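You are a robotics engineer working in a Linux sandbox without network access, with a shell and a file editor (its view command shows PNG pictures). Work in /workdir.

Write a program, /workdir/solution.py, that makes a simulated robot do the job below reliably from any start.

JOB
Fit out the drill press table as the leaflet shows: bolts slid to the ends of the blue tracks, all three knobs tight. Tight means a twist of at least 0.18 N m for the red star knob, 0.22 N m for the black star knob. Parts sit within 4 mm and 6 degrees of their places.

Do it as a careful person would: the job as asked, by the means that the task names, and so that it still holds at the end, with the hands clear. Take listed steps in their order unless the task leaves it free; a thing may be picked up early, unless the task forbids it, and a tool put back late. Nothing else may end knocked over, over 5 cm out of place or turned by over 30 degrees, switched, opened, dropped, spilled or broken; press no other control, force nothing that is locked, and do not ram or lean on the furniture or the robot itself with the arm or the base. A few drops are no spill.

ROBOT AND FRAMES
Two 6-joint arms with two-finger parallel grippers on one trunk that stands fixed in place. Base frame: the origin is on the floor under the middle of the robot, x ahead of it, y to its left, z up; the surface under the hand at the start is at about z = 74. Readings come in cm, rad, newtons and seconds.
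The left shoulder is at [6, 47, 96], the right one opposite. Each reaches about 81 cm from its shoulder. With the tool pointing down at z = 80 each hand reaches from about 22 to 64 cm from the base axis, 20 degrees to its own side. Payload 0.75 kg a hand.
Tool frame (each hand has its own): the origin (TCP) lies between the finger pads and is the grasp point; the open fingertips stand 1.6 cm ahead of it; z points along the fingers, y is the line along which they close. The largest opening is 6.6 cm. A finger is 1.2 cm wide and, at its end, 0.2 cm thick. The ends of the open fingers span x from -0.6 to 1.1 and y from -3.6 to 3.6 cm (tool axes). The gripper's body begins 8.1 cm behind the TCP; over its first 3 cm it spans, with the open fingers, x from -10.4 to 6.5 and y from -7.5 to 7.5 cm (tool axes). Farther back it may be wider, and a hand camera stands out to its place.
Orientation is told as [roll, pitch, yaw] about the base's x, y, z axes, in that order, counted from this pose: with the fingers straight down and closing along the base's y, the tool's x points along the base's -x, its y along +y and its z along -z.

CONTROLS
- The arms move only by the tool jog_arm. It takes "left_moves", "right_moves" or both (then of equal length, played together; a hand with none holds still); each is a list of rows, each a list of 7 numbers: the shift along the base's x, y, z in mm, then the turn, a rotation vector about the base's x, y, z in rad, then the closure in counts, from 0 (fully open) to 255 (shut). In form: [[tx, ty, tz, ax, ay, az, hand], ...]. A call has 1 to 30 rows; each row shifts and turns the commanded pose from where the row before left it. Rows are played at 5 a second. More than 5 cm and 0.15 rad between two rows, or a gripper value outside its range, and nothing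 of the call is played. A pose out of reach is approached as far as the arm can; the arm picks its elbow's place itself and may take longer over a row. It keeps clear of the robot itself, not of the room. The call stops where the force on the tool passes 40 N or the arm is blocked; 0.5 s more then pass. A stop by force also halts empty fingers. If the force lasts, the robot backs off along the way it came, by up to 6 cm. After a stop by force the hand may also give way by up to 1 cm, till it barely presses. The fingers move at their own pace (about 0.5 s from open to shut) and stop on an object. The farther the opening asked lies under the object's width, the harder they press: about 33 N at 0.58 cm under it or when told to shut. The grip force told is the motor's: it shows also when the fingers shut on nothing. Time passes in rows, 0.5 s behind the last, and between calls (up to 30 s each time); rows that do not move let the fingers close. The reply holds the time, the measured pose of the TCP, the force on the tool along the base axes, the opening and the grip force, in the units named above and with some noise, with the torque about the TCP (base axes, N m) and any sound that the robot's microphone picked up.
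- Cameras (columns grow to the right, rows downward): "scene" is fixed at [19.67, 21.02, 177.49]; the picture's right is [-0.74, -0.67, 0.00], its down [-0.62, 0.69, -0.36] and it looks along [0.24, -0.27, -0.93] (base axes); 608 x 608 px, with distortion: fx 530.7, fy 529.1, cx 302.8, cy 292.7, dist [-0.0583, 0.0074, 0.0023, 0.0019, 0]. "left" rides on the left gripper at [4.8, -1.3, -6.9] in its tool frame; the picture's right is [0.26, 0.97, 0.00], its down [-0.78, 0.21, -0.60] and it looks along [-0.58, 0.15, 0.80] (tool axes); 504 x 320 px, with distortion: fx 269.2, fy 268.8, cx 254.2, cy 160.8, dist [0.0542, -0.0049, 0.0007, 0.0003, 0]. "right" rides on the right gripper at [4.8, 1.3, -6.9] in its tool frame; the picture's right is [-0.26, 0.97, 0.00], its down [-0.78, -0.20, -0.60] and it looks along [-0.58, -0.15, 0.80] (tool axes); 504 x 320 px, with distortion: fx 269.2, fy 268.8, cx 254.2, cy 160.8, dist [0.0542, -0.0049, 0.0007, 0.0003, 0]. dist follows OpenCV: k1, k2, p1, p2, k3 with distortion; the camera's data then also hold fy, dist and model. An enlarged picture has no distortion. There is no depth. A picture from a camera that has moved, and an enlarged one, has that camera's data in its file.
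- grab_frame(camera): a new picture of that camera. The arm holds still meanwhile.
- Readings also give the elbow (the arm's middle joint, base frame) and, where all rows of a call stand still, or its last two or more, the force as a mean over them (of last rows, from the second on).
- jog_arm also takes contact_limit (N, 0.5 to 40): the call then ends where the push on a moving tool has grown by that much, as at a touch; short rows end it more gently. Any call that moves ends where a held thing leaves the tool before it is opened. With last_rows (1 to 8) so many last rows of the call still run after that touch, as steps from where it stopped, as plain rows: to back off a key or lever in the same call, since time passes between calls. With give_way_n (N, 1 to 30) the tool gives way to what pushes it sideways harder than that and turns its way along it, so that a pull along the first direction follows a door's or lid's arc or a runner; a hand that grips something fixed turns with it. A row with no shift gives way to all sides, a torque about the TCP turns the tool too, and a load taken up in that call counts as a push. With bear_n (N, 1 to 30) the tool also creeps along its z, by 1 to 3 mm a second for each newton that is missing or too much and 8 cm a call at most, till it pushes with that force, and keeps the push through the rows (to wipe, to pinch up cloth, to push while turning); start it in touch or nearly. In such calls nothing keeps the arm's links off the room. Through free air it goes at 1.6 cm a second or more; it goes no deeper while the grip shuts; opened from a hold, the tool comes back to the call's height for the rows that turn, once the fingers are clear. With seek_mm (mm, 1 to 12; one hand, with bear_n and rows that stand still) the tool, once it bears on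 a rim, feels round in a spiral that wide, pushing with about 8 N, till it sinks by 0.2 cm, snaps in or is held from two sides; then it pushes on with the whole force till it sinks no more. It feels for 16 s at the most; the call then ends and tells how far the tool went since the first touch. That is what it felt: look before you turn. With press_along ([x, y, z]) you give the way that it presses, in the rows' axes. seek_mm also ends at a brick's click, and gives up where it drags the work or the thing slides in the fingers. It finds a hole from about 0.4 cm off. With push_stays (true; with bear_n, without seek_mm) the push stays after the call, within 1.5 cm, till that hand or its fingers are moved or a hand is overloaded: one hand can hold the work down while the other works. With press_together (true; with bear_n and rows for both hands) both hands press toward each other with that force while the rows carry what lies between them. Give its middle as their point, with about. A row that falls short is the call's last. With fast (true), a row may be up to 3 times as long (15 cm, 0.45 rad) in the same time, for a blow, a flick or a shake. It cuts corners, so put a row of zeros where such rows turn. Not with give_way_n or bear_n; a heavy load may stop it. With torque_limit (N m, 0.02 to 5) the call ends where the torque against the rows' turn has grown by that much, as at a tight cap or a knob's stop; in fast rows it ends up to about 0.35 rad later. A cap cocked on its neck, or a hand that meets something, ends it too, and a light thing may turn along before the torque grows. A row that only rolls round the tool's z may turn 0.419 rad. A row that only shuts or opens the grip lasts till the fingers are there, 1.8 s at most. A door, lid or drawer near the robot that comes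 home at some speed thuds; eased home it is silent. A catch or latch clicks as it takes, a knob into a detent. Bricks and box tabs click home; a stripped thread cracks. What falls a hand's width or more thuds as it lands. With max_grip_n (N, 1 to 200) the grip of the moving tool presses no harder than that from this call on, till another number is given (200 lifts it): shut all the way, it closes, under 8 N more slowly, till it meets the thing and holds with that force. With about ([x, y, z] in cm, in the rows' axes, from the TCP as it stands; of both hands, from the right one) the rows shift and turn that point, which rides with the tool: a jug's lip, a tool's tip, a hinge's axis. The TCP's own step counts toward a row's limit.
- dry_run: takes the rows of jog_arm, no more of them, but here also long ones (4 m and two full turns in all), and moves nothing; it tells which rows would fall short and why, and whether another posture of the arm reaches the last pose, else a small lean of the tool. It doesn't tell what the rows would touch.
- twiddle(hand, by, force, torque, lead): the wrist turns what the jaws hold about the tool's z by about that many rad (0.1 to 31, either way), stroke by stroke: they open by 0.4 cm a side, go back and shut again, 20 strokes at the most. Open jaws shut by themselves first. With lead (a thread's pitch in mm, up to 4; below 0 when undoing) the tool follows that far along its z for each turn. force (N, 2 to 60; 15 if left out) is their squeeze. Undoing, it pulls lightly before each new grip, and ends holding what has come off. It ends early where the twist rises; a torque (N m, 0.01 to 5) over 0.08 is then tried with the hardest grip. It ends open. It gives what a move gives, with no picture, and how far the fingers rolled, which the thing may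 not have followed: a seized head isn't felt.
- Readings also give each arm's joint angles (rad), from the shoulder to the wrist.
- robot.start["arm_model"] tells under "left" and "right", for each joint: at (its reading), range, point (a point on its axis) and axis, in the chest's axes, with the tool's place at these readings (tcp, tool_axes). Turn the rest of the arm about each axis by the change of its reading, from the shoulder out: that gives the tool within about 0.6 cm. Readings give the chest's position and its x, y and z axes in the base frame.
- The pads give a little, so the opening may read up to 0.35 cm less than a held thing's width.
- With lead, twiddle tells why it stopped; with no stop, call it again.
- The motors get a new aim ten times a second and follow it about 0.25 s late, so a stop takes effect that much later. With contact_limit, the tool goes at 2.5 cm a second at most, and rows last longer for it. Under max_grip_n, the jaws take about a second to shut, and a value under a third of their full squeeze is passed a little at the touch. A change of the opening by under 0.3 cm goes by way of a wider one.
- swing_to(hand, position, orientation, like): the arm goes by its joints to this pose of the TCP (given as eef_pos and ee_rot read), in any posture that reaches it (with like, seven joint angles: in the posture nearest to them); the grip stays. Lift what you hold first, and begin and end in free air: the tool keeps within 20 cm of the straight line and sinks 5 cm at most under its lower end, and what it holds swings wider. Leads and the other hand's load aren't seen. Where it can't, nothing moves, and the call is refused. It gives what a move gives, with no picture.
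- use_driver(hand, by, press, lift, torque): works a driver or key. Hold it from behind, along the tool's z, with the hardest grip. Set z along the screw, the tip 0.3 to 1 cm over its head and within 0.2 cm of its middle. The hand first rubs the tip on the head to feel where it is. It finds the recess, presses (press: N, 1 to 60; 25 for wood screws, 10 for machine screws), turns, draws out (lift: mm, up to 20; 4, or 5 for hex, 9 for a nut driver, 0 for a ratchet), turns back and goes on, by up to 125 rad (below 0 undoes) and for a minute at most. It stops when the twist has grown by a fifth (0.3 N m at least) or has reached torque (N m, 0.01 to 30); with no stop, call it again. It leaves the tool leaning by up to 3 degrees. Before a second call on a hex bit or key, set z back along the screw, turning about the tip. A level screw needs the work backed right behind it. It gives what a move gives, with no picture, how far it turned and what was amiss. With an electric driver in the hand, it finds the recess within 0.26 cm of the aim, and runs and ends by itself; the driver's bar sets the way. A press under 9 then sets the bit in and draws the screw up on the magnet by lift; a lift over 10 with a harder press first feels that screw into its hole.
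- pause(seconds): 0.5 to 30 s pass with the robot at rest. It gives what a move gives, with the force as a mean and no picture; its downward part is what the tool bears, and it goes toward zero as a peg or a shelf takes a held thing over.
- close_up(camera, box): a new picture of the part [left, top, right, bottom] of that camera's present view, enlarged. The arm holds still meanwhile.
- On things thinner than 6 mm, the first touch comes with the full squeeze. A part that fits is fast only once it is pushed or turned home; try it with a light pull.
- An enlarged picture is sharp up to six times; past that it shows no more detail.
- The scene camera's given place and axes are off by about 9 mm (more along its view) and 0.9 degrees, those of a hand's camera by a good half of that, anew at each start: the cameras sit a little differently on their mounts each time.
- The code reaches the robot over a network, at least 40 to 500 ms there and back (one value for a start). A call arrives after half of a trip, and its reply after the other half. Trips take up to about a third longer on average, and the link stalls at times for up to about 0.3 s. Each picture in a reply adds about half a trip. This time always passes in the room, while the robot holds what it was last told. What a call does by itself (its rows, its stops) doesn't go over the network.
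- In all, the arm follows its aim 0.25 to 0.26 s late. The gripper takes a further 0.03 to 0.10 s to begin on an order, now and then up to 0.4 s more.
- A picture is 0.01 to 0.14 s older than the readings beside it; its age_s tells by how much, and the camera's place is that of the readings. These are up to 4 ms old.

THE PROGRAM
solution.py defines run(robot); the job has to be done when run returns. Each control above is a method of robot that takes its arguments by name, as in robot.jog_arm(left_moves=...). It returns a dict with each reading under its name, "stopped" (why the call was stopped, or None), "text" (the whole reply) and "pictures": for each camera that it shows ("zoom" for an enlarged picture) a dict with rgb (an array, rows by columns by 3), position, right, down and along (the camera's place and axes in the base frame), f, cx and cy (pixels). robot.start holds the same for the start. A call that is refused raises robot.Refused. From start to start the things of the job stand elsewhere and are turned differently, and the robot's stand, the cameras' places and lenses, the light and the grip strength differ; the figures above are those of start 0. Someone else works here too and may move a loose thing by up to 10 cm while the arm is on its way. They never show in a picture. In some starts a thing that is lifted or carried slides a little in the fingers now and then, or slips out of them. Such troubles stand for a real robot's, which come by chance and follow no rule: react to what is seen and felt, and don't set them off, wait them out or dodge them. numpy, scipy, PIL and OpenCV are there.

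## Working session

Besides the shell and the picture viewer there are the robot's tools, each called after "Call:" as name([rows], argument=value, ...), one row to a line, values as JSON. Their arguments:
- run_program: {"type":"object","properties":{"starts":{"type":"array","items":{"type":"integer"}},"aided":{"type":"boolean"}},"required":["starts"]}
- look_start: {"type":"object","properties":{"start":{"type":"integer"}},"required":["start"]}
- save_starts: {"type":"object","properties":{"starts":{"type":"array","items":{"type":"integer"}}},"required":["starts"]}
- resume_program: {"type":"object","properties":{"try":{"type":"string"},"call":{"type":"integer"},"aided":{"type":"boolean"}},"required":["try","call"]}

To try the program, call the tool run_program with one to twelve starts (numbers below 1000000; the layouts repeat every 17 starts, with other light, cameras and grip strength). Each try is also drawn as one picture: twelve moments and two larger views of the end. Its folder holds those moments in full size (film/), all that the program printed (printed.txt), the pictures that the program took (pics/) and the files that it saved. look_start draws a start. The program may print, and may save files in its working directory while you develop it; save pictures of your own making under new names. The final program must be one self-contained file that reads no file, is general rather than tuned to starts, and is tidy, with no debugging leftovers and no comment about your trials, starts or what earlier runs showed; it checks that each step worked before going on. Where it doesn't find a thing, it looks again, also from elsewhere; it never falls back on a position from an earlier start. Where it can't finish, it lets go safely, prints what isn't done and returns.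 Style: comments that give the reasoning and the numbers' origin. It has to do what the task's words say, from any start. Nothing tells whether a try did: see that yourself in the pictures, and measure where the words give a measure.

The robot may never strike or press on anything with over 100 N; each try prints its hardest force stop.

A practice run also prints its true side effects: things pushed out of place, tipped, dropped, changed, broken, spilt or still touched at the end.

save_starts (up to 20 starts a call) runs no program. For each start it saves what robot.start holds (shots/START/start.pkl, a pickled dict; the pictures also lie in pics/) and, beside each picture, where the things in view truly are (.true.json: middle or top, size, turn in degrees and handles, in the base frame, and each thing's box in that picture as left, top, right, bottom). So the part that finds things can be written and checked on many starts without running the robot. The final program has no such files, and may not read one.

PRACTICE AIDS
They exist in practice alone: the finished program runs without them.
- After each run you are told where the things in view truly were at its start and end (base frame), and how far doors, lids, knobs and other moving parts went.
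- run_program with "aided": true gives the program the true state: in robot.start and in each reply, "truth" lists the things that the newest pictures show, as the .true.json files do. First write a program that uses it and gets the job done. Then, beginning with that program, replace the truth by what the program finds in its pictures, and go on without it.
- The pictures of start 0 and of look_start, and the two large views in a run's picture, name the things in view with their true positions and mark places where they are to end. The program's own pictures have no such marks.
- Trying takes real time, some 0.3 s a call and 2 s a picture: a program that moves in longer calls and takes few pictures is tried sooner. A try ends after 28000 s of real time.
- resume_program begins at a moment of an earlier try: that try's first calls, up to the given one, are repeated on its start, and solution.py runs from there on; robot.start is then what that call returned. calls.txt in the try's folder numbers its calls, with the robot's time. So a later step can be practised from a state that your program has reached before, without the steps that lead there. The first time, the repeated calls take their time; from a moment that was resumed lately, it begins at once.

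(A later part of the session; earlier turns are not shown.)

```bash
cd /workdir && cat src/b_solid.py src/c_parts.py src/j_plan.py; cat src/a_base.py
```

```text
# ---------------------------------------------------------------- solids

# A colour is (mean log brightness, log red/green, log blue/green), measured in
# pictures against the bench mat beside it, so light and colour cast drop out.
# The last number is how far the brightness strays. Steel is grey on top, but
# its sides mirror the room, and may be brighter or darker than anything.
COLOURS = {
    "bench": (0.0, 0.0, 0.0, 0.2), "birch": (0.45, 0.2, -0.15, 0.2),
    "pocket": (0.1, 0.2, -0.17, 0.3), "blue": (-0.03, -0.5, 0.39, 0.2),
    "slot": (-0.35, -0.5, 0.4, 0.3), "cherry": (0.17, 0.5, -0.24, 0.2),
    "scale": (0.25, 0.26, -1.2, 0.25), "fibre": (0.09, 0.37, -0.22, 0.2),
    "walnut": (-0.14, 0.34, -0.06, 0.2), "bore": (-0.8, 0.45, -0.3, 0.5),
    "grey": (0.35, 0.08, 0.08, 0.2), "recess": (-0.4, 0.07, 0.1, 0.4),
    "steel": (0.4, 0.08, 0.09, 0.45), "mirror": (0.4, 0.08, 0.09, 1.0),
    "brass": (-0.1, 0.32, -0.54, 0.5),
    "black": (-0.8, 0.1, 0.07, 0.3), "red": (-0.35, 1.25, 0.0, 0.25),
    "gold": (0.3, 0.3, -0.5, 0.35), "thread": (-0.8, 0.55, -0.65, 0.5),
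    "finger": (-0.6, 0.14, 0.03, 0.7), "paper": (0.75, 0.08, 0.05, 0.2),
}
PAINT = {name: i for i, name in enumerate(COLOURS)}
PALETTE = np.array(list(COLOURS.values()))
# Side faces are darker than tops by this much; the rounded knobs show no such edge.
SHADE = np.array([0 if name in ("black", "red", "mirror") else 0.5 for name in COLOURS])
FAR = 1e6  # the depth of a ray that hits nothing


class Prism:
    """A convex solid between two level polygons, corners counterclockwise.

    A cut is taken away from the shape's other solids and paints what it bares.
    A solid that is not sharp hides things, but its edges are not looked for.
    A telling one must be found, as it alone shows which way round its shape is.
    """

    def __init__(self, outline, z0, z1, colour, top=None, cut=False, sharp=True, telling=False):
        self.paint, self.cut, self.sharp, self.telling = PAINT[colour], cut, sharp, telling
        low = np.c_[outline, np.full(len(outline), z0)]
        high = np.c_[outline if top is None else top, np.full(len(outline), z1)]
        sides = unit(np.cross(np.roll(low, -1, 0) - low, high - low))
        self.normals = np.r_[sides, [UP, -UP]]
        self.offsets = np.r_[(sides * low).sum(1), z1, -z0]
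        self.corners = np.r_[low, high]
        self.lines = [np.array(line) for a, b in
                      ((low, np.roll(low, -1, 0)), (high, np.roll(high, -1, 0)), (low, high))
                      for line in zip(a, b)]

    def edges(self, eye):
        return self.lines

    def distance(self, points):
        """A lower bound on the nearest point's distance; below zero if one is inside."""
        return (points @ self.normals.T - self.offsets).max(1).min(initial=FAR)

    def span(self, eye, rays):
        """Where each ray enters and leaves, and the normals that face it there."""
        rate = rays @ self.normals.T
        depth = (self.offsets - self.normals @ eye) / np.where(abs(rate) < 1e-9, 1e-9, rate)
        enter, leave = np.where(rate < 0, depth, -FAR), np.where(rate >= 0, depth, FAR)
        return (enter.max(1), leave.min(1),
                self.normals[enter.argmax(1)], -self.normals[leave.argmin(1)])


class Round(Prism):
    """An upright cylinder."""

    def __init__(self, radius, z0, z1, colour, at=(0, 0), **kind):
        self.radius, self.at, self.heights = radius, np.array(at, float), (z0, z1)
        x, y = at
        super().__init__(rectangle(x - radius, x + radius, y - radius, y + radius),
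                         z0, z1, colour, **kind)

    def rim(self, angles, z):
        return np.c_[self.at + self.radius * np.c_[np.cos(angles), np.sin(angles)],
                     np.broadcast_to(z, len(angles))]

    def edges(self, eye):
        rims = [self.rim(np.linspace(k, k + 1, 13) * np.pi / 2, z)
                for z in self.heights for k in range(4)]
        away = eye[:2] - self.at
        if norm(away) <= self.radius:
            return rims
        towards, half = np.arctan2(away[1], away[0]), np.arccos(self.radius / norm(away))
        return rims + [self.rim(np.full(2, towards + s * half), self.heights) for s in (-1, 1)]

    def span(self, eye, rays):
        enter, leave, front, back = super().span(eye, rays)
        away, flat = eye[:2] - self.at, rays[:, :2]
        a, b = (flat * flat).sum(1) + 1e-12, flat @ away
        root = b * b - a * (away @ away - self.radius ** 2)
        near, far = ((-b + s * np.sqrt(abs(root))) / a for s in (-1, 1))
        out = [np.c_[(away + flat * t[:, None]) / self.radius, 0 * t] for t in (near, far)]
        return (np.where(root > 0, np.maximum(enter, near), FAR), np.minimum(leave, far),
                np.where((near > enter)[:, None], out[0], front),
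                np.where((far < leave)[:, None], -out[1], back))


class Tipped:
    """A solid of a shape that has been tipped into the pose T."""

    def __init__(self, solid, T):
        self.solid, self.T, self.paint = solid, T, solid.paint
        self.cut, self.sharp, self.telling = solid.cut, solid.sharp, solid.telling
        self.corners = np.concatenate(self.edges(FAR * UP))

    def edges(self, eye):
        return [apply(self.T, line) for line in self.solid.edges(apply(inv(self.T), eye))]

    def span(self, eye, rays):
        R = self.T[:3, :3]
        enter, leave, front, back = self.solid.span(apply(inv(self.T), eye), rays @ R)
        return enter, leave, front @ R.T, back @ R.T


def rectangle(x0, x1, y0, y1):
    x0, x1, y0, y1 = *sorted((x0, x1)), *sorted((y0, y1))
    return np.array([(x0, y0), (x1, y0), (x1, y1), (x0, y1)], float)


def block(length, width, z0, z1, colour, at=(0, 0), **kind):
    return Prism(rectangle(-length / 2, length / 2, -width / 2, width / 2) + at,
                 z0, z1, colour, **kind)


class Shape:
    """Solids less cuts. It looks the same after a turn by its period."""

    def __init__(self, solids, period=2 * np.pi):
        self.solids, self.period = solids, period
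        corners = np.concatenate([s.corners for s in solids if not s.cut])
        self.low, self.high = corners.min(0), corners.max(0)
        self.hull = Prism(rectangle(self.low[0], self.high[0], self.low[1], self.high[1]),
                          self.low[2], self.high[2], "bench")
        self.radius = norm(corners[:, :2]).max()
        self.top = self.from_above(min(0.8, self.radius / 5), 0)[0]

    def from_above(self, pitch, border):
        """Points on the top surface, their paints, and the points of the border around."""
        axes = [np.linspace(a - border + 0.01, b + border - 0.01,
                            int((b - a + 2 * border) / pitch) + 2)
                for a, b in zip(self.low[:2], self.high[:2])]
        points = grid(*axes).reshape(-1, 3)
        depth, paint, _ = self.cast(1e4 * UP, points / 1e4 - UP)
        hit = depth < FAR
        points[hit, 2] = 1e4 - depth[hit]
        return points[hit], paint[hit], points[~hit]

    def cast(self, eye, rays):
        """The depth, paint and normal that each ray meets first."""
        depth, paint = np.full(len(rays), FAR), np.zeros(len(rays), int)
        normal = np.tile(UP, (len(rays), 1))
        enter, leave = self.hull.span(eye, rays)[:2]
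        near = np.flatnonzero((enter <= leave) & (leave > 0))
        if not len(near):
            return depth, paint, normal
        spans = [(s, s.span(eye, rays[near])) for s in self.solids]
        cuts = [(s.paint, span) for s, span in spans if s.cut]
        for solid, (enter, leave, facing, _) in spans:
            if solid.cut:
                continue
            colour = np.full(len(near), solid.paint)
            for cut_paint, (begin, end, _, wall) in cuts * 2:  # twice: cuts overlap
                inside = (begin <= enter) & (enter < end)
                if inside.any():
                    enter = np.where(inside, end, enter)
                    facing = np.where(inside[:, None], wall, facing)
                    colour[inside] = cut_paint
            hit = (0 < enter) & (enter < leave) & (enter < depth[near])
            depth[near[hit]], paint[near[hit]] = enter[hit], colour[hit]
            normal[near[hit]] = facing[hit]
        return depth, paint, normal


# ---------------------------------------------------------------- parts
# Sizes are measured in enlarged pictures and in the leaflet's view from above.
# Each part's origin is the middle of its foot. The table's x runs along the
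# fence, and its y along the tracks, from their mouths to their ends.

SKIN = 0.002  # lets a cut or an inlay break the surface that it lies in
TABLE_TOP = 2.4
TRACK_X, TRACK_MOUTH, TRACK_END = 9.5, -9.5, 7.44
CHANNEL_FLOOR, CHANNEL_ROOF = TABLE_TOP - 0.82, TABLE_TOP - 0.28
POCKET_Y, POCKET_WIDTH, POCKET_FLOOR = -1.2, 5.74, 1.0
BOLT_LENGTH, HEAD_LENGTH, HEAD_HEIGHT = 5.4, 2.4, 0.35
FENCE_Y = TRACK_END - HEAD_LENGTH / 2  # where the bolts stand when they are home
FENCE_TOP, STUD_X, STUD_TOP = 3.6, 2.5, 5.6
BLOCK_ROOF, BLOCK_TOP = 2.62, 3.8
WASHER_TOP, KNOB_TOP = 0.25, 2.2
BOARD_TOP, BOLT_SEAT, RIB_TOP = 1.4, 0.5, 2.2


def table_shape():
    top, at = TABLE_TOP, (0, POCKET_Y)
    solids = [block(28, 19, 0, top, "birch")]
    for length, width in ((POCKET_WIDTH, POCKET_WIDTH), (9.36, 2.36)):
        # The rim's 1 mm chamfer is as bright as the top; the edge shows below it.
        solids += [block(length, width, POCKET_FLOOR, top - 0.1, "pocket", at, cut=True),
                   block(length, width, top - 0.1 - SKIN, top + SKIN, "birch", at, cut=True,
                         sharp=False, top=at + rectangle(-0.5, 0.5, -0.5, 0.5)
                         * (length + 0.2, width + 0.2))]
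    for x in (-TRACK_X, TRACK_X):
        def strip(half, out, end=TRACK_END):
            return rectangle(x - half, x + half, TRACK_MOUTH - out, end)
        flare = strip(0.6, 2 * SKIN, TRACK_MOUTH + 0.45)
        flare[2:, 0] = x + 0.43, x - 0.43
        solids += [Prism(strip(0.955, SKIN), top - 0.95, top + SKIN, "blue"),
                   Prism(strip(0.87, 2 * SKIN), CHANNEL_FLOOR, CHANNEL_ROOF, "slot", cut=True),
                   Prism(strip(0.435, 2 * SKIN), CHANNEL_ROOF - SKIN, top + 2 * SKIN, "slot",
                         cut=True),
                   Prism(flare, CHANNEL_ROOF - SKIN, top + 2 * SKIN, "slot", cut=True)]
    return Shape(solids)


def octagon(radius):
    angles = np.arange(8) * np.pi / 4
    return radius * np.c_[np.cos(angles), np.sin(angles)]


def rod(radius, z0, z1, at=(0, 0), **kind):
    """A threaded rod with a chamfered, flat end."""
    return [Round(radius, z0, z1 - 0.18, "mirror", at, **kind),
            Prism(at + octagon(radius), z1 - 0.18, z1 - SKIN, "mirror",
                  top=at + octagon(radius - 0.1), sharp=False),
            Round(radius - 0.1, z1 - SKIN, z1, "steel", at, **kind)]


def bolt_shape():
    nose = [(0.65, 0.75), (0.25, HEAD_LENGTH / 2), (-0.25, HEAD_LENGTH / 2), (-0.65, 0.75)]
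    head = np.r_[nose, -np.array(nose)]
    return Shape([Prism(head, 0, HEAD_HEIGHT - SKIN, "mirror"),
                  Prism(head, HEAD_HEIGHT - SKIN, HEAD_HEIGHT, "steel"),
                  *rod(0.395, HEAD_HEIGHT, BOLT_LENGTH)], np.pi)


def fence_shape():
    solids = [block(28, 4, 0, FENCE_TOP, "cherry"),
              block(27.2, 2 * SKIN, 2.04, 3.26, "scale", (0, -2)),
              *rod(0.29, FENCE_TOP, STUD_TOP, (STUD_X, 0), telling=True)]
    sunk = FENCE_TOP - 0.18
    for at in ((-TRACK_X, 0), (TRACK_X, 0)):  # the holes are countersunk
        solids += [Prism(at + octagon(0.5), sunk - SKIN, FENCE_TOP + SKIN, "cherry",
                         top=at + octagon(0.75), cut=True, sharp=False),
                   Round(0.455, -SKIN, sunk, "bore", at, cut=True)]
    return Shape(solids)


def knob_shape(radius, hub, ring, colour):
    """A star of six barrel-shaped lobes on a hub, with a brass thread that shows on top."""
    solids = [Round(0.76 * radius, 1.0, KNOB_TOP, colour, sharp=False),
              Round(hub, 0, 1.0, colour),
              Round(ring, 0, KNOB_TOP + SKIN, "gold"),
              Round(0.81 * ring, -SKIN, KNOB_TOP + 2 * SKIN, "thread", cut=True)]
    for a in np.arange(6) * np.pi / 3:
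        solids.append(Round(radius / 4, 1.15, 1.87, colour,
                            0.75 * radius * np.array([np.cos(a), np.sin(a)])))
    return Shape(solids, np.pi / 3)


TABLE, BOLT, FENCE = table_shape(), bolt_shape(), fence_shape()
BLACK_KNOB, RED_KNOB = knob_shape(2.0, 0.92, 0.543, "black"), knob_shape(1.5, 0.8, 0.44, "red")
INSERT = Shape([block(5.6, 5.6, 0, TABLE_TOP - POCKET_FLOOR, "fibre")], np.pi / 2)
WASHER = Shape([Round(1.2, 0, WASHER_TOP - SKIN, "mirror"),
                Round(1.2, WASHER_TOP - SKIN, WASHER_TOP, "brass"),
                Round(0.47, -SKIN, WASHER_TOP + SKIN, "mirror", cut=True)], np.pi / 12)
STOP_BLOCK = Shape([block(3.6, 6.4, 0, BLOCK_TOP, "walnut"),
                    block(3.6 + SKIN, 4.2, -SKIN, BLOCK_ROOF, "walnut", cut=True),
                    Round(0.365, BLOCK_ROOF - SKIN, BLOCK_TOP + SKIN, "bore", cut=True)], np.pi)
BOLT_PLACES, WASHER_PLACES = (-7.5, -2.5), (2.5, 7.5)  # along the hardware board
BOARD = Shape([block(20, 6, 0, BOARD_TOP, "grey")]
              + [block(1.52, 2.62, BOLT_SEAT, BOARD_TOP + SKIN, "recess", (x, 0), cut=True)
                 for x in BOLT_PLACES]
              + [block(0.96, 5.0, BOARD_TOP, RIB_TOP, "grey", (x, 0)) for x in WASHER_PLACES])
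LEAFLET = Shape([Prism(rectangle(-21, 21, -0.1, 0.1), 0, 26.5, "paper",  # A3, leaning back
                       top=rectangle(-21, 21, 13.3, 13.5))])

DECKS = {TABLE: TABLE_TOP, FENCE: FENCE_TOP, BOARD: BOARD_TOP}  # where a thing may come to lie

TIP = 1.6  # the fingertips' lead on the TCP, from the task
TIP_ENDS = np.array([(-0.05, 0, TIP), (0.94, 0, TIP)])


@functools.lru_cache(64)
def jaws_shape(gap):
    """Both fingers in the tool's axes: wedges, as fitted to their outline at three openings."""
    def section(z, side):
        back = TIP - z
        return rectangle(TIP_ENDS[0, 0] - 0.348 * back, TIP_ENDS[1, 0] + 0.203 * back,
                         side * (gap / 2 + 0.094 * back), side * (gap / 2 + 0.145 + 0.426 * back))
    return Shape([Prism(section(z0, side), z0, z1, "finger", top=section(z1, side), sharp=z1 > 0)
                  for z0, z1 in ((-1.5, TIP), (-6, -1.5)) for side in (-1, 1)])


# The gripper's body, as the task gives it, and the camera on its side.
HAND = [Prism(rectangle(-10.4, 6.5, -7.5, 7.5), -22, -8.1, "finger"),
        Prism(rectangle(2.8, 7.0, -3.5, 3.5), -8.1, -6.0, "finger")]



# ---------------------------------------------------------------- planning

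YAWS = np.arange(12) * np.pi / 6  # at which a part may be set down
FOOTPRINT = rectangle(-14, 14, -9.5, 9.5)
# Before each track's mouth, a bolt and the fingers on it need a lane.
LANES = [rectangle(x - 2.5, x + 2.5, TRACK_MOUTH - 4.5, TRACK_MOUTH) for x in (-TRACK_X, TRACK_X)]


def outside(points, box):
    """The level distance of points from a rectangle that lies along their axes."""
    return norm(np.maximum(0, np.maximum(box[0] - points[..., :2], points[..., :2] - box[2])))


class Planner(Handler):
    """Decides where the table goes, and where parts are set down on their way."""

    STRIDE = 1.5  # cm between the table's possible places

    def bench_room(self, points):
        """How far points lie inside the bench's edge."""
        return inset(points, apply(self.camera.pose(), self.outline))

    def seating(self, part, tables, margin=0.7):
        """The strain at a part's seat, for each pose of the table: by arm, pose, turn and grip."""
        seat = part.entrance or part.seat
        local = seat.on_table() @ shift(z=seat.entry)
        cost = self.holding(part, (tables @ local)[:, None] @ part.turns, seat.upright, margin)
        if part.entrance:  # a bolt comes from 1.5 cm before it, and goes 3.5 cm in with this grip
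            before, inside, home = (
                self.holding(part, (tables @ X)[:, None] @ part.turns, False, margin)
                for X in (local @ shift(y=-1.5), local @ shift(y=3.5), part.seat.on_table()))
            cost = np.maximum(before, inside) + 0.5 * home.min((0, 2, 3), keepdims=True)
            cost += 0.25 * part.grips[:, 0, 1] ** 2  # pads across the track let it swing back
        return np.where(part.canted, np.inf, cost)

    @staticmethod
    def rests(part, table):
        """Poses on the top of a table at which a part can change hands or grips.

        They lie on the wood between tracks and pocket, and on the insert once that is in.
        """
        bolts = grid((-TRACK_X, TRACK_X), (FENCE_Y,))[:, 0] + (TABLE_TOP + 0.1) * UP
        middle = part.shape.top[norm(part.shape.top[:, :2]) < 5]  # the fence's ends may overhang
        rests = [level(x, y, TABLE_TOP, yaw) for x in (-12.2, -6.6, 0, 6.6, 12.2)
                 for y in (-6.6, POCKET_Y) if x or y < POCKET_Y or part.shape not in (BOLT, INSERT)
                 for yaw in YAWS]
        return table @ [T for T in rests if outside(apply(T, middle), FOOTPRINT).max() < 1
                        and part.shape.hull.distance(apply(inv(T), bolts)) > 2
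                        and apply(table @ T, part.shape.hull.corners)[:, 0].min() > PLATFORM]

    def onward(self, part, table, margin):
        """The strain of seating a held part, at once or by way of a rest: by arm and grip."""
        seating = self.seating(part, table[None], margin).min(2)
        resting = self.holding(part, self.rests(part, table), margin=margin + 0.7)
        anew = (resting + seating).min((0, 2)) + part.detour
        return np.minimum(seating[:, 0], (resting + anew[:, None]).min(1))

    def prospect(self, part):
        """The strain of picking a part up, when what crowds it now may be gone."""
        picking = np.minimum(self.picking(part), self.holding(part, part.pose()) + 2)
        return picking if np.isfinite(picking).any() else np.full(picking.shape, 9.0)

    def spots(self, part, way):
        """Poses at which a part can be set down, with room for the fingers and the table's way."""
        ground = np.concatenate([grid(*(np.linspace(*box[[0, 2], i], 15) for i in (0, 1)))
                                 for box in (FOOTPRINT, *LANES)]).reshape(-1, 3)
        table, points = self.table.pose(), self.obstacles(part)
        stops = np.r_[way, self.STRIDE * np.rint(way / self.STRIDE)]  # also as route sees them
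        swept = cKDTree((apply(table, ground) + stops[:, None]).reshape(-1, 3)[:, :2])
        taken, room = cKDTree(points[:, :2]), 3.5 - 0.1 * part.shape.radius
        places = grid(np.arange(20, 60, 2.0), np.arange(-54, 55, 2.0)).reshape(-1, 3) + BENCH * UP
        foot, found = part.shape.top[::len(part.shape.top) // 40] * (1, 1, 0), []
        for yaw in YAWS:
            feet = places[:, None] + apply(level(0, 0, 0, yaw), foot)
            free = ((taken.query(feet[..., :2])[0].min(1) > room)
                    & (swept.query(feet[..., :2])[0].min(1) > (3.7 if way.any() else room))
                    & (self.bench_room(feet).min(1) > 2))
            found += list(spread_over(level(0, 0, 0, yaw), places[free]))
        if not way.any():  # on a table that is to move, it would be in the pulling hand's way
            others = self.obstacles(part, self.table, self.insert)
            found += [T for T in self.rests(part, table)
                      if part.shape.hull.distance(apply(inv(T), others)) > 0.8]
        return np.array(found).reshape(-1, 4, 4)

    def detours(self, part, way):
        """Spots for a part, and the strain of going by each of them to its seat."""
        table, spots = self.table.pose(), self.spots(part, way)
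        holding = self.holding(part, spots, margin=1.4)
        onward = self.onward(part, shift(*way[-1]) @ table, 0.7)
        onward = np.minimum((holding + onward[:, None]).min((0, 2)), 50)
        far = norm(spots[:, :2, 3] - part.pose()[:2, 3])
        return spots, holding + (onward + 0.005 * far)[:, None]

    def route(self):
        """The best way to slide the table, as level shifts, and the parts that lie in that way."""
        T, stride = self.table.pose(), self.STRIDE
        cells = grid(np.arange(-19, 8), np.arange(-26, 27))
        shifts, here = stride * cells, (19, 26)
        moved = norm(shifts) > 0

        def distance(thing, boxes):
            points = apply(inv(T), apply(thing.pose(), thing.shape.top))
            points = points[thing.shape.top[:, 2] < 6]
            return np.array([np.min([outside(points - s @ T[:3, :3], box) for box in boxes])
                             for s in shifts.reshape(-1, 3)]).reshape(moved.shape)

        # What a place costs. One that is still to be reached needs 1 cm more of room.
        corners = apply(T, np.c_[FOOTPRINT, np.zeros(4)])
        over = np.maximum(0, -self.bench_room(corners + shifts[:, :, None]).min(-1))
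        cost = np.where(over < 4.5 - moved, 0.4 * over, np.inf) + 0.7 * moved
        cost[corners[:, 0].min() + shifts[..., 0] < PLATFORM - 1 + moved] = np.inf
        things = [t for t in self.things if t.known and t.parent is None and t is not self.table]
        prices = np.array([t.detour if isinstance(t, Part) else 1e3 for t in things])
        room = np.array([distance(t, [FOOTPRINT]) for t in things])
        wanted = np.minimum(np.where(prices < 1e3, 3.0, 2.0), room[:, here[0], here[1]] - 0.3)
        touched = room < wanted[:, None, None]
        blocking = np.array([distance(t, LANES) <= 0.7 * moved for t in things])
        cost[(touched | blocking)[prices == 1e3].any(0)] = np.inf
        margins = np.where(moved, 1.6, 0.8)

        # The parts' strain is first bounded from below, as if each could change grips in the air.
        prospects, bound = [(part, self.prospect(part)) for part in self.undone], cost.copy()
        for (part, picking), margin in itertools.product(prospects[::-1], (1.6, 0.8)):
            fresh = np.isfinite(bound) & (margins == margin)
            seating = self.seating(part, spread_over(T, shifts[fresh]), margin).min(2)
            bound[fresh] += np.minimum((seating + picking[:, None]).min((0, 2)),
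                                       seating.min((0, 2)) + picking.min() + part.detour)

        pulling = self.holding(self.table, spread_over(T, shifts.reshape(-1, 3)))
        gripped = np.isfinite(pulling.min((0, 2))).reshape(moved.shape)

        def ways(cell):
            """Ways to a place, straight or with one corner: their cost, and what they hit."""
            end = shifts[cell]
            for via in (end / 2, *(axis * (end @ axis) for axis in (*np.eye(3)[:2], *T.T[:2, :3]))):
                length = norm(via) + norm(end - via)
                way = np.r_[np.linspace(0 * via, via, int(norm(via)) + 2),
                            np.linspace(via, end, int(norm(end - via)) + 2)[1:]]
                at = tuple(np.clip(np.rint(way[:, :2] / stride).astype(int) + here, 0,
                                   np.array(moved.shape) - 1).T)
                hit = touched[:, at[0], at[1]].any(1) | blocking[:, cell[0], cell[1]]
                if not length or gripped[cell] and over[at].max() < 4.5:
                    yield (prices @ hit + 0.03 * length + 0.5 * (~gripped[at]).sum(), way,
                           [t for t, h in zip(things, hit) if h])

        options = [(cell, *way) for cell in map(tuple, np.argwhere(np.isfinite(bound)))
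                   for way in sorted(ways(cell), key=lambda way: way[0])[:1]]
        best, result = 1e3, None
        for cell, price, *plan in sorted(options, key=lambda o: bound[o[0]] + o[1]):
            if bound[cell] + price < best:
                table = shift(*shifts[cell]) @ T
                total = cost[cell] + price + sum((picking + self.onward(
                    part, table, margins[cell])).min() for part, picking in prospects)
                if total < best:
                    best, result = total, plan
        if result is None:
            raise Failed("there is no place for the table where the hands reach all its seats")
        return result
"""Fit out the drill press table: bolts, insert, fence, washers, knobs, stop block.

The arms are soft and read some degrees off, while the fits leave about a
millimetre. So nothing is placed by the readings alone:
- Every part has a model of solids. Its edges are matched to the pictures, and
  one Kalman filter holds the parts' poses, the joints' offsets and the
  cameras' mounts.
- The joints stick. So moves are made in joint space, each command leading its
  joint by its friction, and fine moves keep all joints sliding to the end.
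- The table is first slid to a place where the hands reach all of its seats.

Lengths are in cm and angles in rad. A pose is a 4 x 4 matrix.
"""
import contextlib
import functools
import itertools

import cv2
import numpy as np
from scipy import ndimage
from scipy.spatial import ConvexHull, cKDTree
from scipy.spatial.transform import Rotation

BENCH = 74.0  # height of the bench top, from the task
UP = np.array([0.0, 0.0, 1.0])
DOWN = np.diag([-1.0, 1.0, -1.0])  # the tool's axes at zero roll, pitch and yaw


class Failed(Exception):
    """A step did not work; the message says what was found."""


class Lost(Failed):
    """A thing is not where it was thought to be."""

    def __init__(self, thing):
        super().__init__(f"the {thing.name} is not where it was")
        thing.doubted = True


# ---------------------------------------------------------------- poses

def norm(v):
    return np.linalg.norm(v, axis=-1)


def unit(v):
    return np.asarray(v, float) / (norm(v)[..., None] + 1e-12)


def wrap(angle, period=2 * np.pi):
    return (angle + period / 2) % period - period / 2


def turn(vector):
    return cv2.Rodrigues(np.asarray(vector, float))[0]


def turn_of(matrix):
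    return Rotation.from_matrix(matrix).as_rotvec()


def pose(axes=np.eye(3), place=(0, 0, 0)):
    result = np.eye(4)
    result[:3, :3], result[:3, 3] = axes, place
    return result


def shift(x=0.0, y=0.0, z=0.0):
    return pose(place=(x, y, z))


def level(x, y, z, yaw):
    return pose(turn(UP * yaw), (x, y, z))


def spread_over(T, shifts):
    """Copies of a pose, moved in the room by each of the shifts."""
    result = np.tile(T, (len(shifts), 1, 1))
    result[:, :3, 3] += shifts
    return result


def grid(xs, ys):
    """Level points, one for each pair of an x and a y."""
    return np.stack(np.meshgrid(xs, ys, [0.0], indexing="ij"), -1)[:, :, 0]


def inset(points, outline):
    """How far each point lies inside a convex outline that runs counterclockwise."""
    inward = unit(np.cross(UP, np.roll(outline, -1, 0) - outline))
    return (points @ inward.T - (outline * inward).sum(1)).min(-1)


def yaw_of(T):
    return np.arctan2(T[1, 0], T[0, 0])


def inv(T):
    return pose(T[:3, :3].T, -T[:3, :3].T @ T[:3, 3])


def apply(T, points):
    return np.asarray(points, float) @ T[:3, :3].T + T[:3, 3]


def step(six):
    """The small motion (shift, rotation vector) as a pose."""
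    return pose(turn(six[3:]), six[:3])


def step_of(T):
    return np.r_[T[:3, 3], turn_of(T[:3, :3])]


def squared(columns):
    """The rotation nearest to three rounded axes."""
    u, _, v = np.linalg.svd(np.array(columns, float).T)
    return u @ v
```

```bash
cd /workdir && cat src/dev.py | head -170; cat tmp/mockall.sh; ls tmp/*.py tmp/*.sh; cat tmp/ed.py; cat build.sh
```

```text
# ================================================================ development only
import ctypes, gzip, os, pickle, sys, threading, time, traceback, types
np.set_printoptions(precision=2, suppress=True, linewidth=200)
LIMIT = 4200; TRUTH = {}
class Dev:
    n = 0; fails = 0; shares = []; seen = []; log = []; truth = {}; pics = 0; t0 = 0; t = 0; k = 0
    def __init__(s, robot):
        s.r = robot; s.start = robot.start; s.Refused = robot.Refused; s.keep('start', {}, robot.start)
    def keep(s, name, kw, r):
        d = {k: v for k, v in r.items() if k not in ('pictures', 'text')}
        if r.get('stopped') or name not in ('jog_arm', 'grab_frame', 'close_up', 'start', 'swing_to'):
            note('   #%d %s %s' % (Dev.n, name, ' | '.join(l for l in r['text'].split('\n') if not l.startswith(('left_', 'right_', 'chest', 't:')) and 'joints allow' not in l)))
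        else:
            for l in r['text'].split('\n'):
                if 'sound' in l or 'heard' in l: note('   #%d %s' % (Dev.n, l))
        Dev.t = r.get('t', Dev.t); Dev.log.append((name, kw, d))
        if r.get('truth'):
            Dev.truth = r['truth']
            for t in r['truth']: TRUTH[t['name'], tuple(t['centre'])] = t
    def __getattr__(s, name):
        def call(**kw):
            if time.time() - Dev.t0 > LIMIT: raise KeyboardInterrupt('watchdog')
            Dev.n += 1; Dev.pics += name in ('grab_frame', 'close_up')
            r = getattr(s.r, name)(**kw); s.keep(name, kw, r); return r
        return call
def note(*a):
    if os.environ.get('MOCK') or os.environ.get('NOSNAP'): print(*a, flush=True)
    else:
        with open('trace.txt', 'a') as f: print(*a, file=f)
def say(*a): note('[%d t%.0f]' % (Dev.n, Dev.t), *a)
def true_of(name):
    return [(t['centre'], t['yaw'], t['tilt']) for t in Dev.truth if name in t['name']]
def overlay(picture, thing, others, label):
    back = inv(picture.camera.pose())
    scene = [(t.shape, back @ t.pose(), t.pose()[2, :3]) for t in {thing, *others} if t.known]
    e = Edges(picture, thing.shape, back @ thing.pose(), scene)
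    if not hasattr(picture, 'vis'):
        picture.vis = np.ascontiguousarray(np.clip(picture.rgb[..., ::-1], 0, 255).astype(np.uint8)); Dev.k += 1; picture.tag = '%04d_%d' % (Dev.n, Dev.k % 10); picture.line = 0
    if len(e.points):
        e.scan(3); off, ok = e.pick(np.zeros(len(e.points)), 1.5)
        for q, o in zip(e.pixels, ok): cv2.circle(picture.vis, tuple(np.rint(q * 16).astype(int).tolist()), 14, (0, 255, 0) if o else (255, 0, 255), -1, cv2.LINE_AA, 4)
    picture.line += 1
    cv2.putText(picture.vis, label, (3, picture.vis.shape[0] + 8 - 13 * picture.line), 0, 0.42, (0, 255, 255), 1)
    cv2.imwrite('o%s.jpg' % picture.tag, picture.vis, [1, 88])
_align = align
def align(picture, thing, others, *a, **k):
    r = _align(picture, thing, others, *a, **k); Dev.shares.append('%s %.2f' % (thing.name[:5], r[0] or -1))
    return r
_fit = Cell.fit
def fit(self, picture, thing, *a, **k):
    Dev.shares = []; r = _fit(self, picture, thing, *a, **k); Dev.seen.append(' '.join(Dev.shares[:1] + [s.split()[-1] for s in Dev.shares[1:]]))
    if not os.environ.get('MOCK') and any('-1' not in s for s in Dev.shares): overlay(picture, thing, self.scenery(), Dev.seen[-1] + ' %s' % r)
    return r
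Cell.fit = fit
_confirm = Cell.confirm
def confirm(self, eye, picture, thing, *a):
    Dev.shares = []; r = _confirm(self, eye, picture, thing, *a); note('   confirm %s %s %s %.2f' % (thing.name, a[0][:2, 3], ' '.join(s.split()[-1] for s in Dev.shares), r[0])); return r
Cell.confirm = confirm
def truth_for(thing):
    key = {'table': 'press table', 'black knob': 'black', 'red knob': 'red star', 'fence': 'cherry fence'}.get(thing.name, thing.name)
    c = apply(thing.pose(), thing.shape.high[2] / 2 * UP); ts = [t for t in Dev.truth if key in t['name']]
    return min(ts, key=lambda t: norm(c - t['centre'])) if ts else None
def versus(job, part):
    """Belief and truth of a part in the table's axes."""
    T = inv(job.table.pose()) @ part.pose(); c = apply(T, part.shape.high[2] / 2 * UP)
    s = '%s bel %s y%.0f t%.1f' % (part.name, c, np.degrees(yaw_of(T)), np.degrees(np.arccos(min(1, T[2, 2]))))
    a, b = truth_for(part), truth_for(job.table)
    if a and b:
        B = level(*b['centre'][:2], BENCH, yaw_of(job.table.pose()) + np.clip(wrap(np.radians(b['yaw']) - yaw_of(job.table.pose())), -1, 1) * (abs(wrap(np.radians(b['yaw']) - yaw_of(job.table.pose()))) > .02))
        s += ' | true-bel %s y%.0f tilt %s' % (apply(inv(B), a['centre']) - c, np.degrees(wrap(np.radians(a['yaw'] - b['yaw']) - yaw_of(T), part.shape.period)), a['tilt'])
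    return s
def named_shapes():
    return {**{k: v for k, v in globals().items() if isinstance(v, Shape)}}
def register():
    m = types.ModuleType('solution'); m.__dict__.update(globals()); sys.modules['solution'] = m
    for v in list(globals().values()):
        if isinstance(v, type) and v.__module__ == __name__: v.__module__ = 'solution'
def snap(job, name, a, k):
    if os.environ.get('MOCK') or os.environ.get('NOSNAP'): return
    names = {id(v): n for n, v in named_shapes().items()}
    class P(pickle.Pickler):
        def persistent_id(s, o):
            if isinstance(o, Shape): return ('shape', names.get(id(o)))
            if isinstance(o, Dev): return ('robot',)
            if isinstance(o, dict) and 'stopped' in o: return ('reply', pickle.dumps({k: v for k, v in o.items() if k not in ('pictures', 'arm_model')}))
            if isinstance(o, np.ndarray) and o.ndim == 3 and o.size > 300000: return ('rgb', getattr(o, 'shape'))
    with gzip.open('s%04d_%s.pkl' % (Dev.n, name), 'wb', 1) as f: P(f).dump((job, name, a, k, Dev.n, Dev.pics))
def unsnap(path, robot):
    class U(pickle.Unpickler):
        def persistent_load(s, p):
            return named_shapes().get(p[1]) if p[0] == 'shape' else robot if p[0] == 'robot' else pickle.loads(p[1]) if p[0] == 'reply' else None
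        def find_class(s, module, name):
            return globals()[name] if module == 'solution' else super().find_class(module, name)
    job, name, a, k, Dev.n, Dev.pics = U(gzip.open(path)).load()
    for arm in job.arms: arm.note(arm.reply) if 0 else refresh(arm)
    return job, name, a, k
def refresh(arm):
    if not hasattr(arm, 'jaws'): arm.jaws = arm.fingers[0]; arm.jaws.name = 'fingers'; arm.jaws.put(np.eye(4), np.zeros(6), arm)
    arm.jaws.shape = jaws_shape(round(arm.gap, 2))
def trace(cls, name, after=None, before=None):
    f = getattr(cls, name)
    def g(self, *a, **k):
        if not any(isinstance(x, Picture) for x in a): snap(self, name, a, k)
        if before: say(name, before(self, *a, **k))
        r = f(self, *a, **k)
        if after: say(name, after(self, r, *a, **k), '<%s>' % ', '.join(Dev.seen[-5:])); Dev.seen = []
        return r
    setattr(cls, name, g)
def errs(j):
    out = []
    for t in j.things:
        if not t.known or t.parent: continue
        key = {'table': 'press table', 'black knob': 'black', 'red knob': 'red star', 'fence': 'cherry fence'}.get(t.name, t.name)
        ts = [x for x in TRUTH.values() if key in x['name']]; P = t.pose()
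        if ts and t.name != 'leaflet':
            x = min(ts, key=lambda x: norm(P[:2, 3] - x['centre'][:2])); out.append('%s %.1f/%.0f' % (t.name[:3], norm(P[:2, 3] - x['centre'][:2]), np.degrees(wrap(yaw_of(P) - np.radians(x['yaw']), t.shape.period))))
    return ' '.join(out) + ' leaf %s' % j.leaflet.known + ' off ' + ' '.join(str(np.rint(j.belief.x[a.offsets] * 1e3).astype(int)) for a in j.arms)
trace(Job, 'calibrate', lambda j, r, arm: '%s %s' % (r, j.belief.x[arm.camera.own][:3])); trace(Job, 'recognise', lambda j, r, t: '%s %s' % (t.name, r))
trace(Job, 'recover', before=lambda j: 'doubted %s' % [t.name for t in j.things if t.doubted]); trace(Job, 'hook', lambda j, r, by: errs(j)); trace(Job, 'relocate', lambda j, r, t: versus(j, t))
for _n in ('fit_bolt', 'fit_plain', 'fit_knob', 'place_table'): trace(Job, _n)
trace(Job, 'push_home', lambda j, r, p: '%s short %.2f' % (p.name, p.short()), lambda j, p: 'before %.2f' % p.short())
trace(Job, 'survey', lambda j, r: errs(j))
trace(Job, 'route', lambda j, r: '%s %s' % (r[0][-1], [t.name for t in r[1]]))
trace(Job, 'grasp', lambda j, r, arm, part: '%s %s %s gap %.2f lean %.0f miss %s' % (arm.side, part.name, r, arm.gap, np.degrees(np.arccos(-arm.pose()[2, 2])), arm.miss(part.pose() @ part.grips[part.grip], part.pad())[:3]))
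trace(Job, 'watch', lambda j, r, arm, seat, *a: 'miss %s %s hand %s F %s %s' % (seat.miss(arm.held)[:3], np.degrees(seat.miss(arm.held)[3:]).round(), apply(arm.held.local(), arm.held.middle) - arm.held.pad(), np.round(arm.reply[arm.side + '_force']), versus(j, arm.held).split('|')[-1]))
trace(Job, 'inspect', lambda j, r, arm, part: '%s %s %s' % (part.seated(), part.seat.miss(part)[:3], versus(j, part)))
trace(Job, 'set_aside', lambda j, r, part, *a: versus(j, part))
trace(Job, 'pull', lambda j, r, way: errs(j))
trace(Job, 'regrip', lambda j, r, arm: 'short %.2f %s off %s %s' % (j.fence.short(), arm.held.seat.miss(arm.held)[:3], apply(arm.held.local(), arm.held.middle) - arm.held.pad(), versus(j, arm.held).split('|')[-1]))
_roll = Arm.roll
def roll(arm, by, *a):
    r = _roll(arm, by, *a)
    if by > 0: say('  tighten q6 %.3f tw %.2f gap %.2f' % (arm.q[5], arm.twist(), arm.gap))
    return r
Arm.roll = roll
_print = print
def print(*a, **k):
    _print(*a, **k)
    if str(a[0]).startswith(('Trying', 'Giving')) and not os.environ.get('MOCK'): say('!!', *a, '<%s>' % ', '.join(Dev.seen[-5:]))
    Dev.fails += str(a[0]).startswith('Trying')
    if Dev.fails > 9: Dev.fails = 0; raise KeyboardInterrupt('too many failures')
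def guarded(main):
    def run(robot):
        register(); Dev.t0 = time.time(); me = threading.get_ident(); done = threading.Event()
        def dog():
            last = -1
            while not done.wait(120):
                if Dev.n == last or time.time() - Dev.t0 > LIMIT + 60:
                    print('WATCHDOG', flush=True)
                    ctypes.pythonapi.PyThreadState_SetAsyncExc(ctypes.c_ulong(me), ctypes.py_object(KeyboardInterrupt))
                    if not done.wait(60): os._exit(3)
                last = Dev.n
        threading.Thread(target=dog, daemon=True).start()
        try: main(Dev(robot))
        except BaseException as e:
            m = '%r at %s' % (e, ' '.join('%s:%d' % (f.name, f.lineno) for f in traceback.extract_tb(e.__traceback__) if f.name != 'g')); print(m); say(m)
        finally:
            done.set(); print('end; pictures', Dev.pics, 'cpu %.0f real %.0f' % (time.process_time(), time.time() - Dev.t0)); pickle.dump(Dev.log, open('log.pkl', 'wb'))
    return run
def resumed(robot):
    import base64, io
    job, name, a, k = unsnap(io.BytesIO(base64.b64decode(SNAP)), robot)
    for arm in job.arms: arm.robot = robot; arm.reply = robot.start
    return job, name, a, k
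cd /workdir/tmp/w; L=${@:-$(seq 0 16)}
echo $L | tr ' ' '\n' | OMP_NUM_THREADS=1 xargs -P2 -I{} sh -c 'timeout 250 python3 ../mockrun.py {} > m{}.txt 2>&1'
for n in $L; do echo "$n: aside: $(grep '] set_aside' m$n.txt | awk '{print $5}' | tr '\n' ' ') pulls $(grep -c ' pull ' m$n.txt) leans $(grep '] grasp' m$n.txt | sed 's/.*grasp \(.\)[a-z]* \(..\).*lean \([0-9]*\).*/\1\2\3/' | tr '\n' ' ') $(grep 'Giving\|Error' m$n.txt | tail -1) $(tail -1 m$n.txt | cut -d' ' -f1,2)"; done
tmp/an1.py
tmp/an10.py
tmp/an2.py
tmp/an3.py
tmp/an4.py
tmp/an5.py
tmp/an6.py
tmp/an7.py
tmp/an8.py
tmp/an9.py
tmp/bench.py
tmp/case.py
tmp/cases.py
tmp/crop.py
tmp/det.py
tmp/diag.py
tmp/e1.py
tmp/e2.py
tmp/e3.py
tmp/e4.py
tmp/ed.py
tmp/final.py
tmp/fing.py
tmp/fing2.py
tmp/fing3.py
tmp/fit.py
tmp/fy.py
tmp/held.py
tmp/ik2.py
tmp/ik3.py
tmp/ik4.py
tmp/ikfit.py
tmp/ilc.py
tmp/ilc2.py
tmp/jdata.py
tmp/jp2.py
tmp/jp3.py
tmp/jplot.py
tmp/jseq.py
tmp/kin.py
tmp/knob.py
tmp/knob2.py
tmp/lag2.py
tmp/lagfit.py
tmp/lay.py
tmp/leaf.py
tmp/lg.py
tmp/lib.py
tmp/lib_keep.py
tmp/main.py
tmp/mock.py
tmp/mock0.py
tmp/mockall.sh
tmp/mockrun.py
tmp/mont.py
tmp/moves.py
tmp/off.py
tmp/p1.py
tmp/parts.py
tmp/parts2.py
tmp/parts3.py
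tmp/path.py
tmp/pl.py
tmp/plan.py
tmp/plat.py
tmp/qchk.py
tmp/rect.py
tmp/redo.py
tmp/replay.py
tmp/seq.py
tmp/stops.py
tmp/stud.py
tmp/t.py
tmp/t1.py
tmp/t10.py
tmp/t11.py
tmp/t12.py
tmp/t13.py
tmp/t14.py
tmp/t2.py
tmp/t3.py
tmp/t4.py
tmp/t5.py
tmp/t6.py
tmp/t7.py
tmp/t8.py
tmp/t9.py
tmp/tele.py
tmp/teleall.sh
tmp/tr.sh
tmp/tw.py
tmp/vis0.py
tmp/vis1.py
tmp/worst.py
def sub(f,a,b):
    s=open('/workdir/src/'+f.replace('.py','')+'.py').read(); assert a in s,(f,a[:70]); open('/workdir/src/'+f.replace('.py','')+'.py','w').write(s.replace(a,b,1))
def between(f,a,b,new):
    s=open('/workdir/src/'+f.replace('.py','')+'.py').read(); i=s.index(a); j=s.index(b,i+1) if b else len(s); open('/workdir/src/'+f.replace('.py','')+'.py','w').write(s[:i]+new+s[j:])
#!/bin/bash
# ./build.sh            final program
# ./build.sh dev [main] development build (log, overlays, watchdog), optionally with another run()
cd /workdir
cat src/[a-z]_*.py > solution.py
if [ "$1" = dev ]; then cat src/dev.py $2 >> solution.py; echo 'run = guarded(run)' >> solution.py; fi
cat src/[a-z]_*.py > tmp/lib.py
python3 -m py_compile solution.py
```

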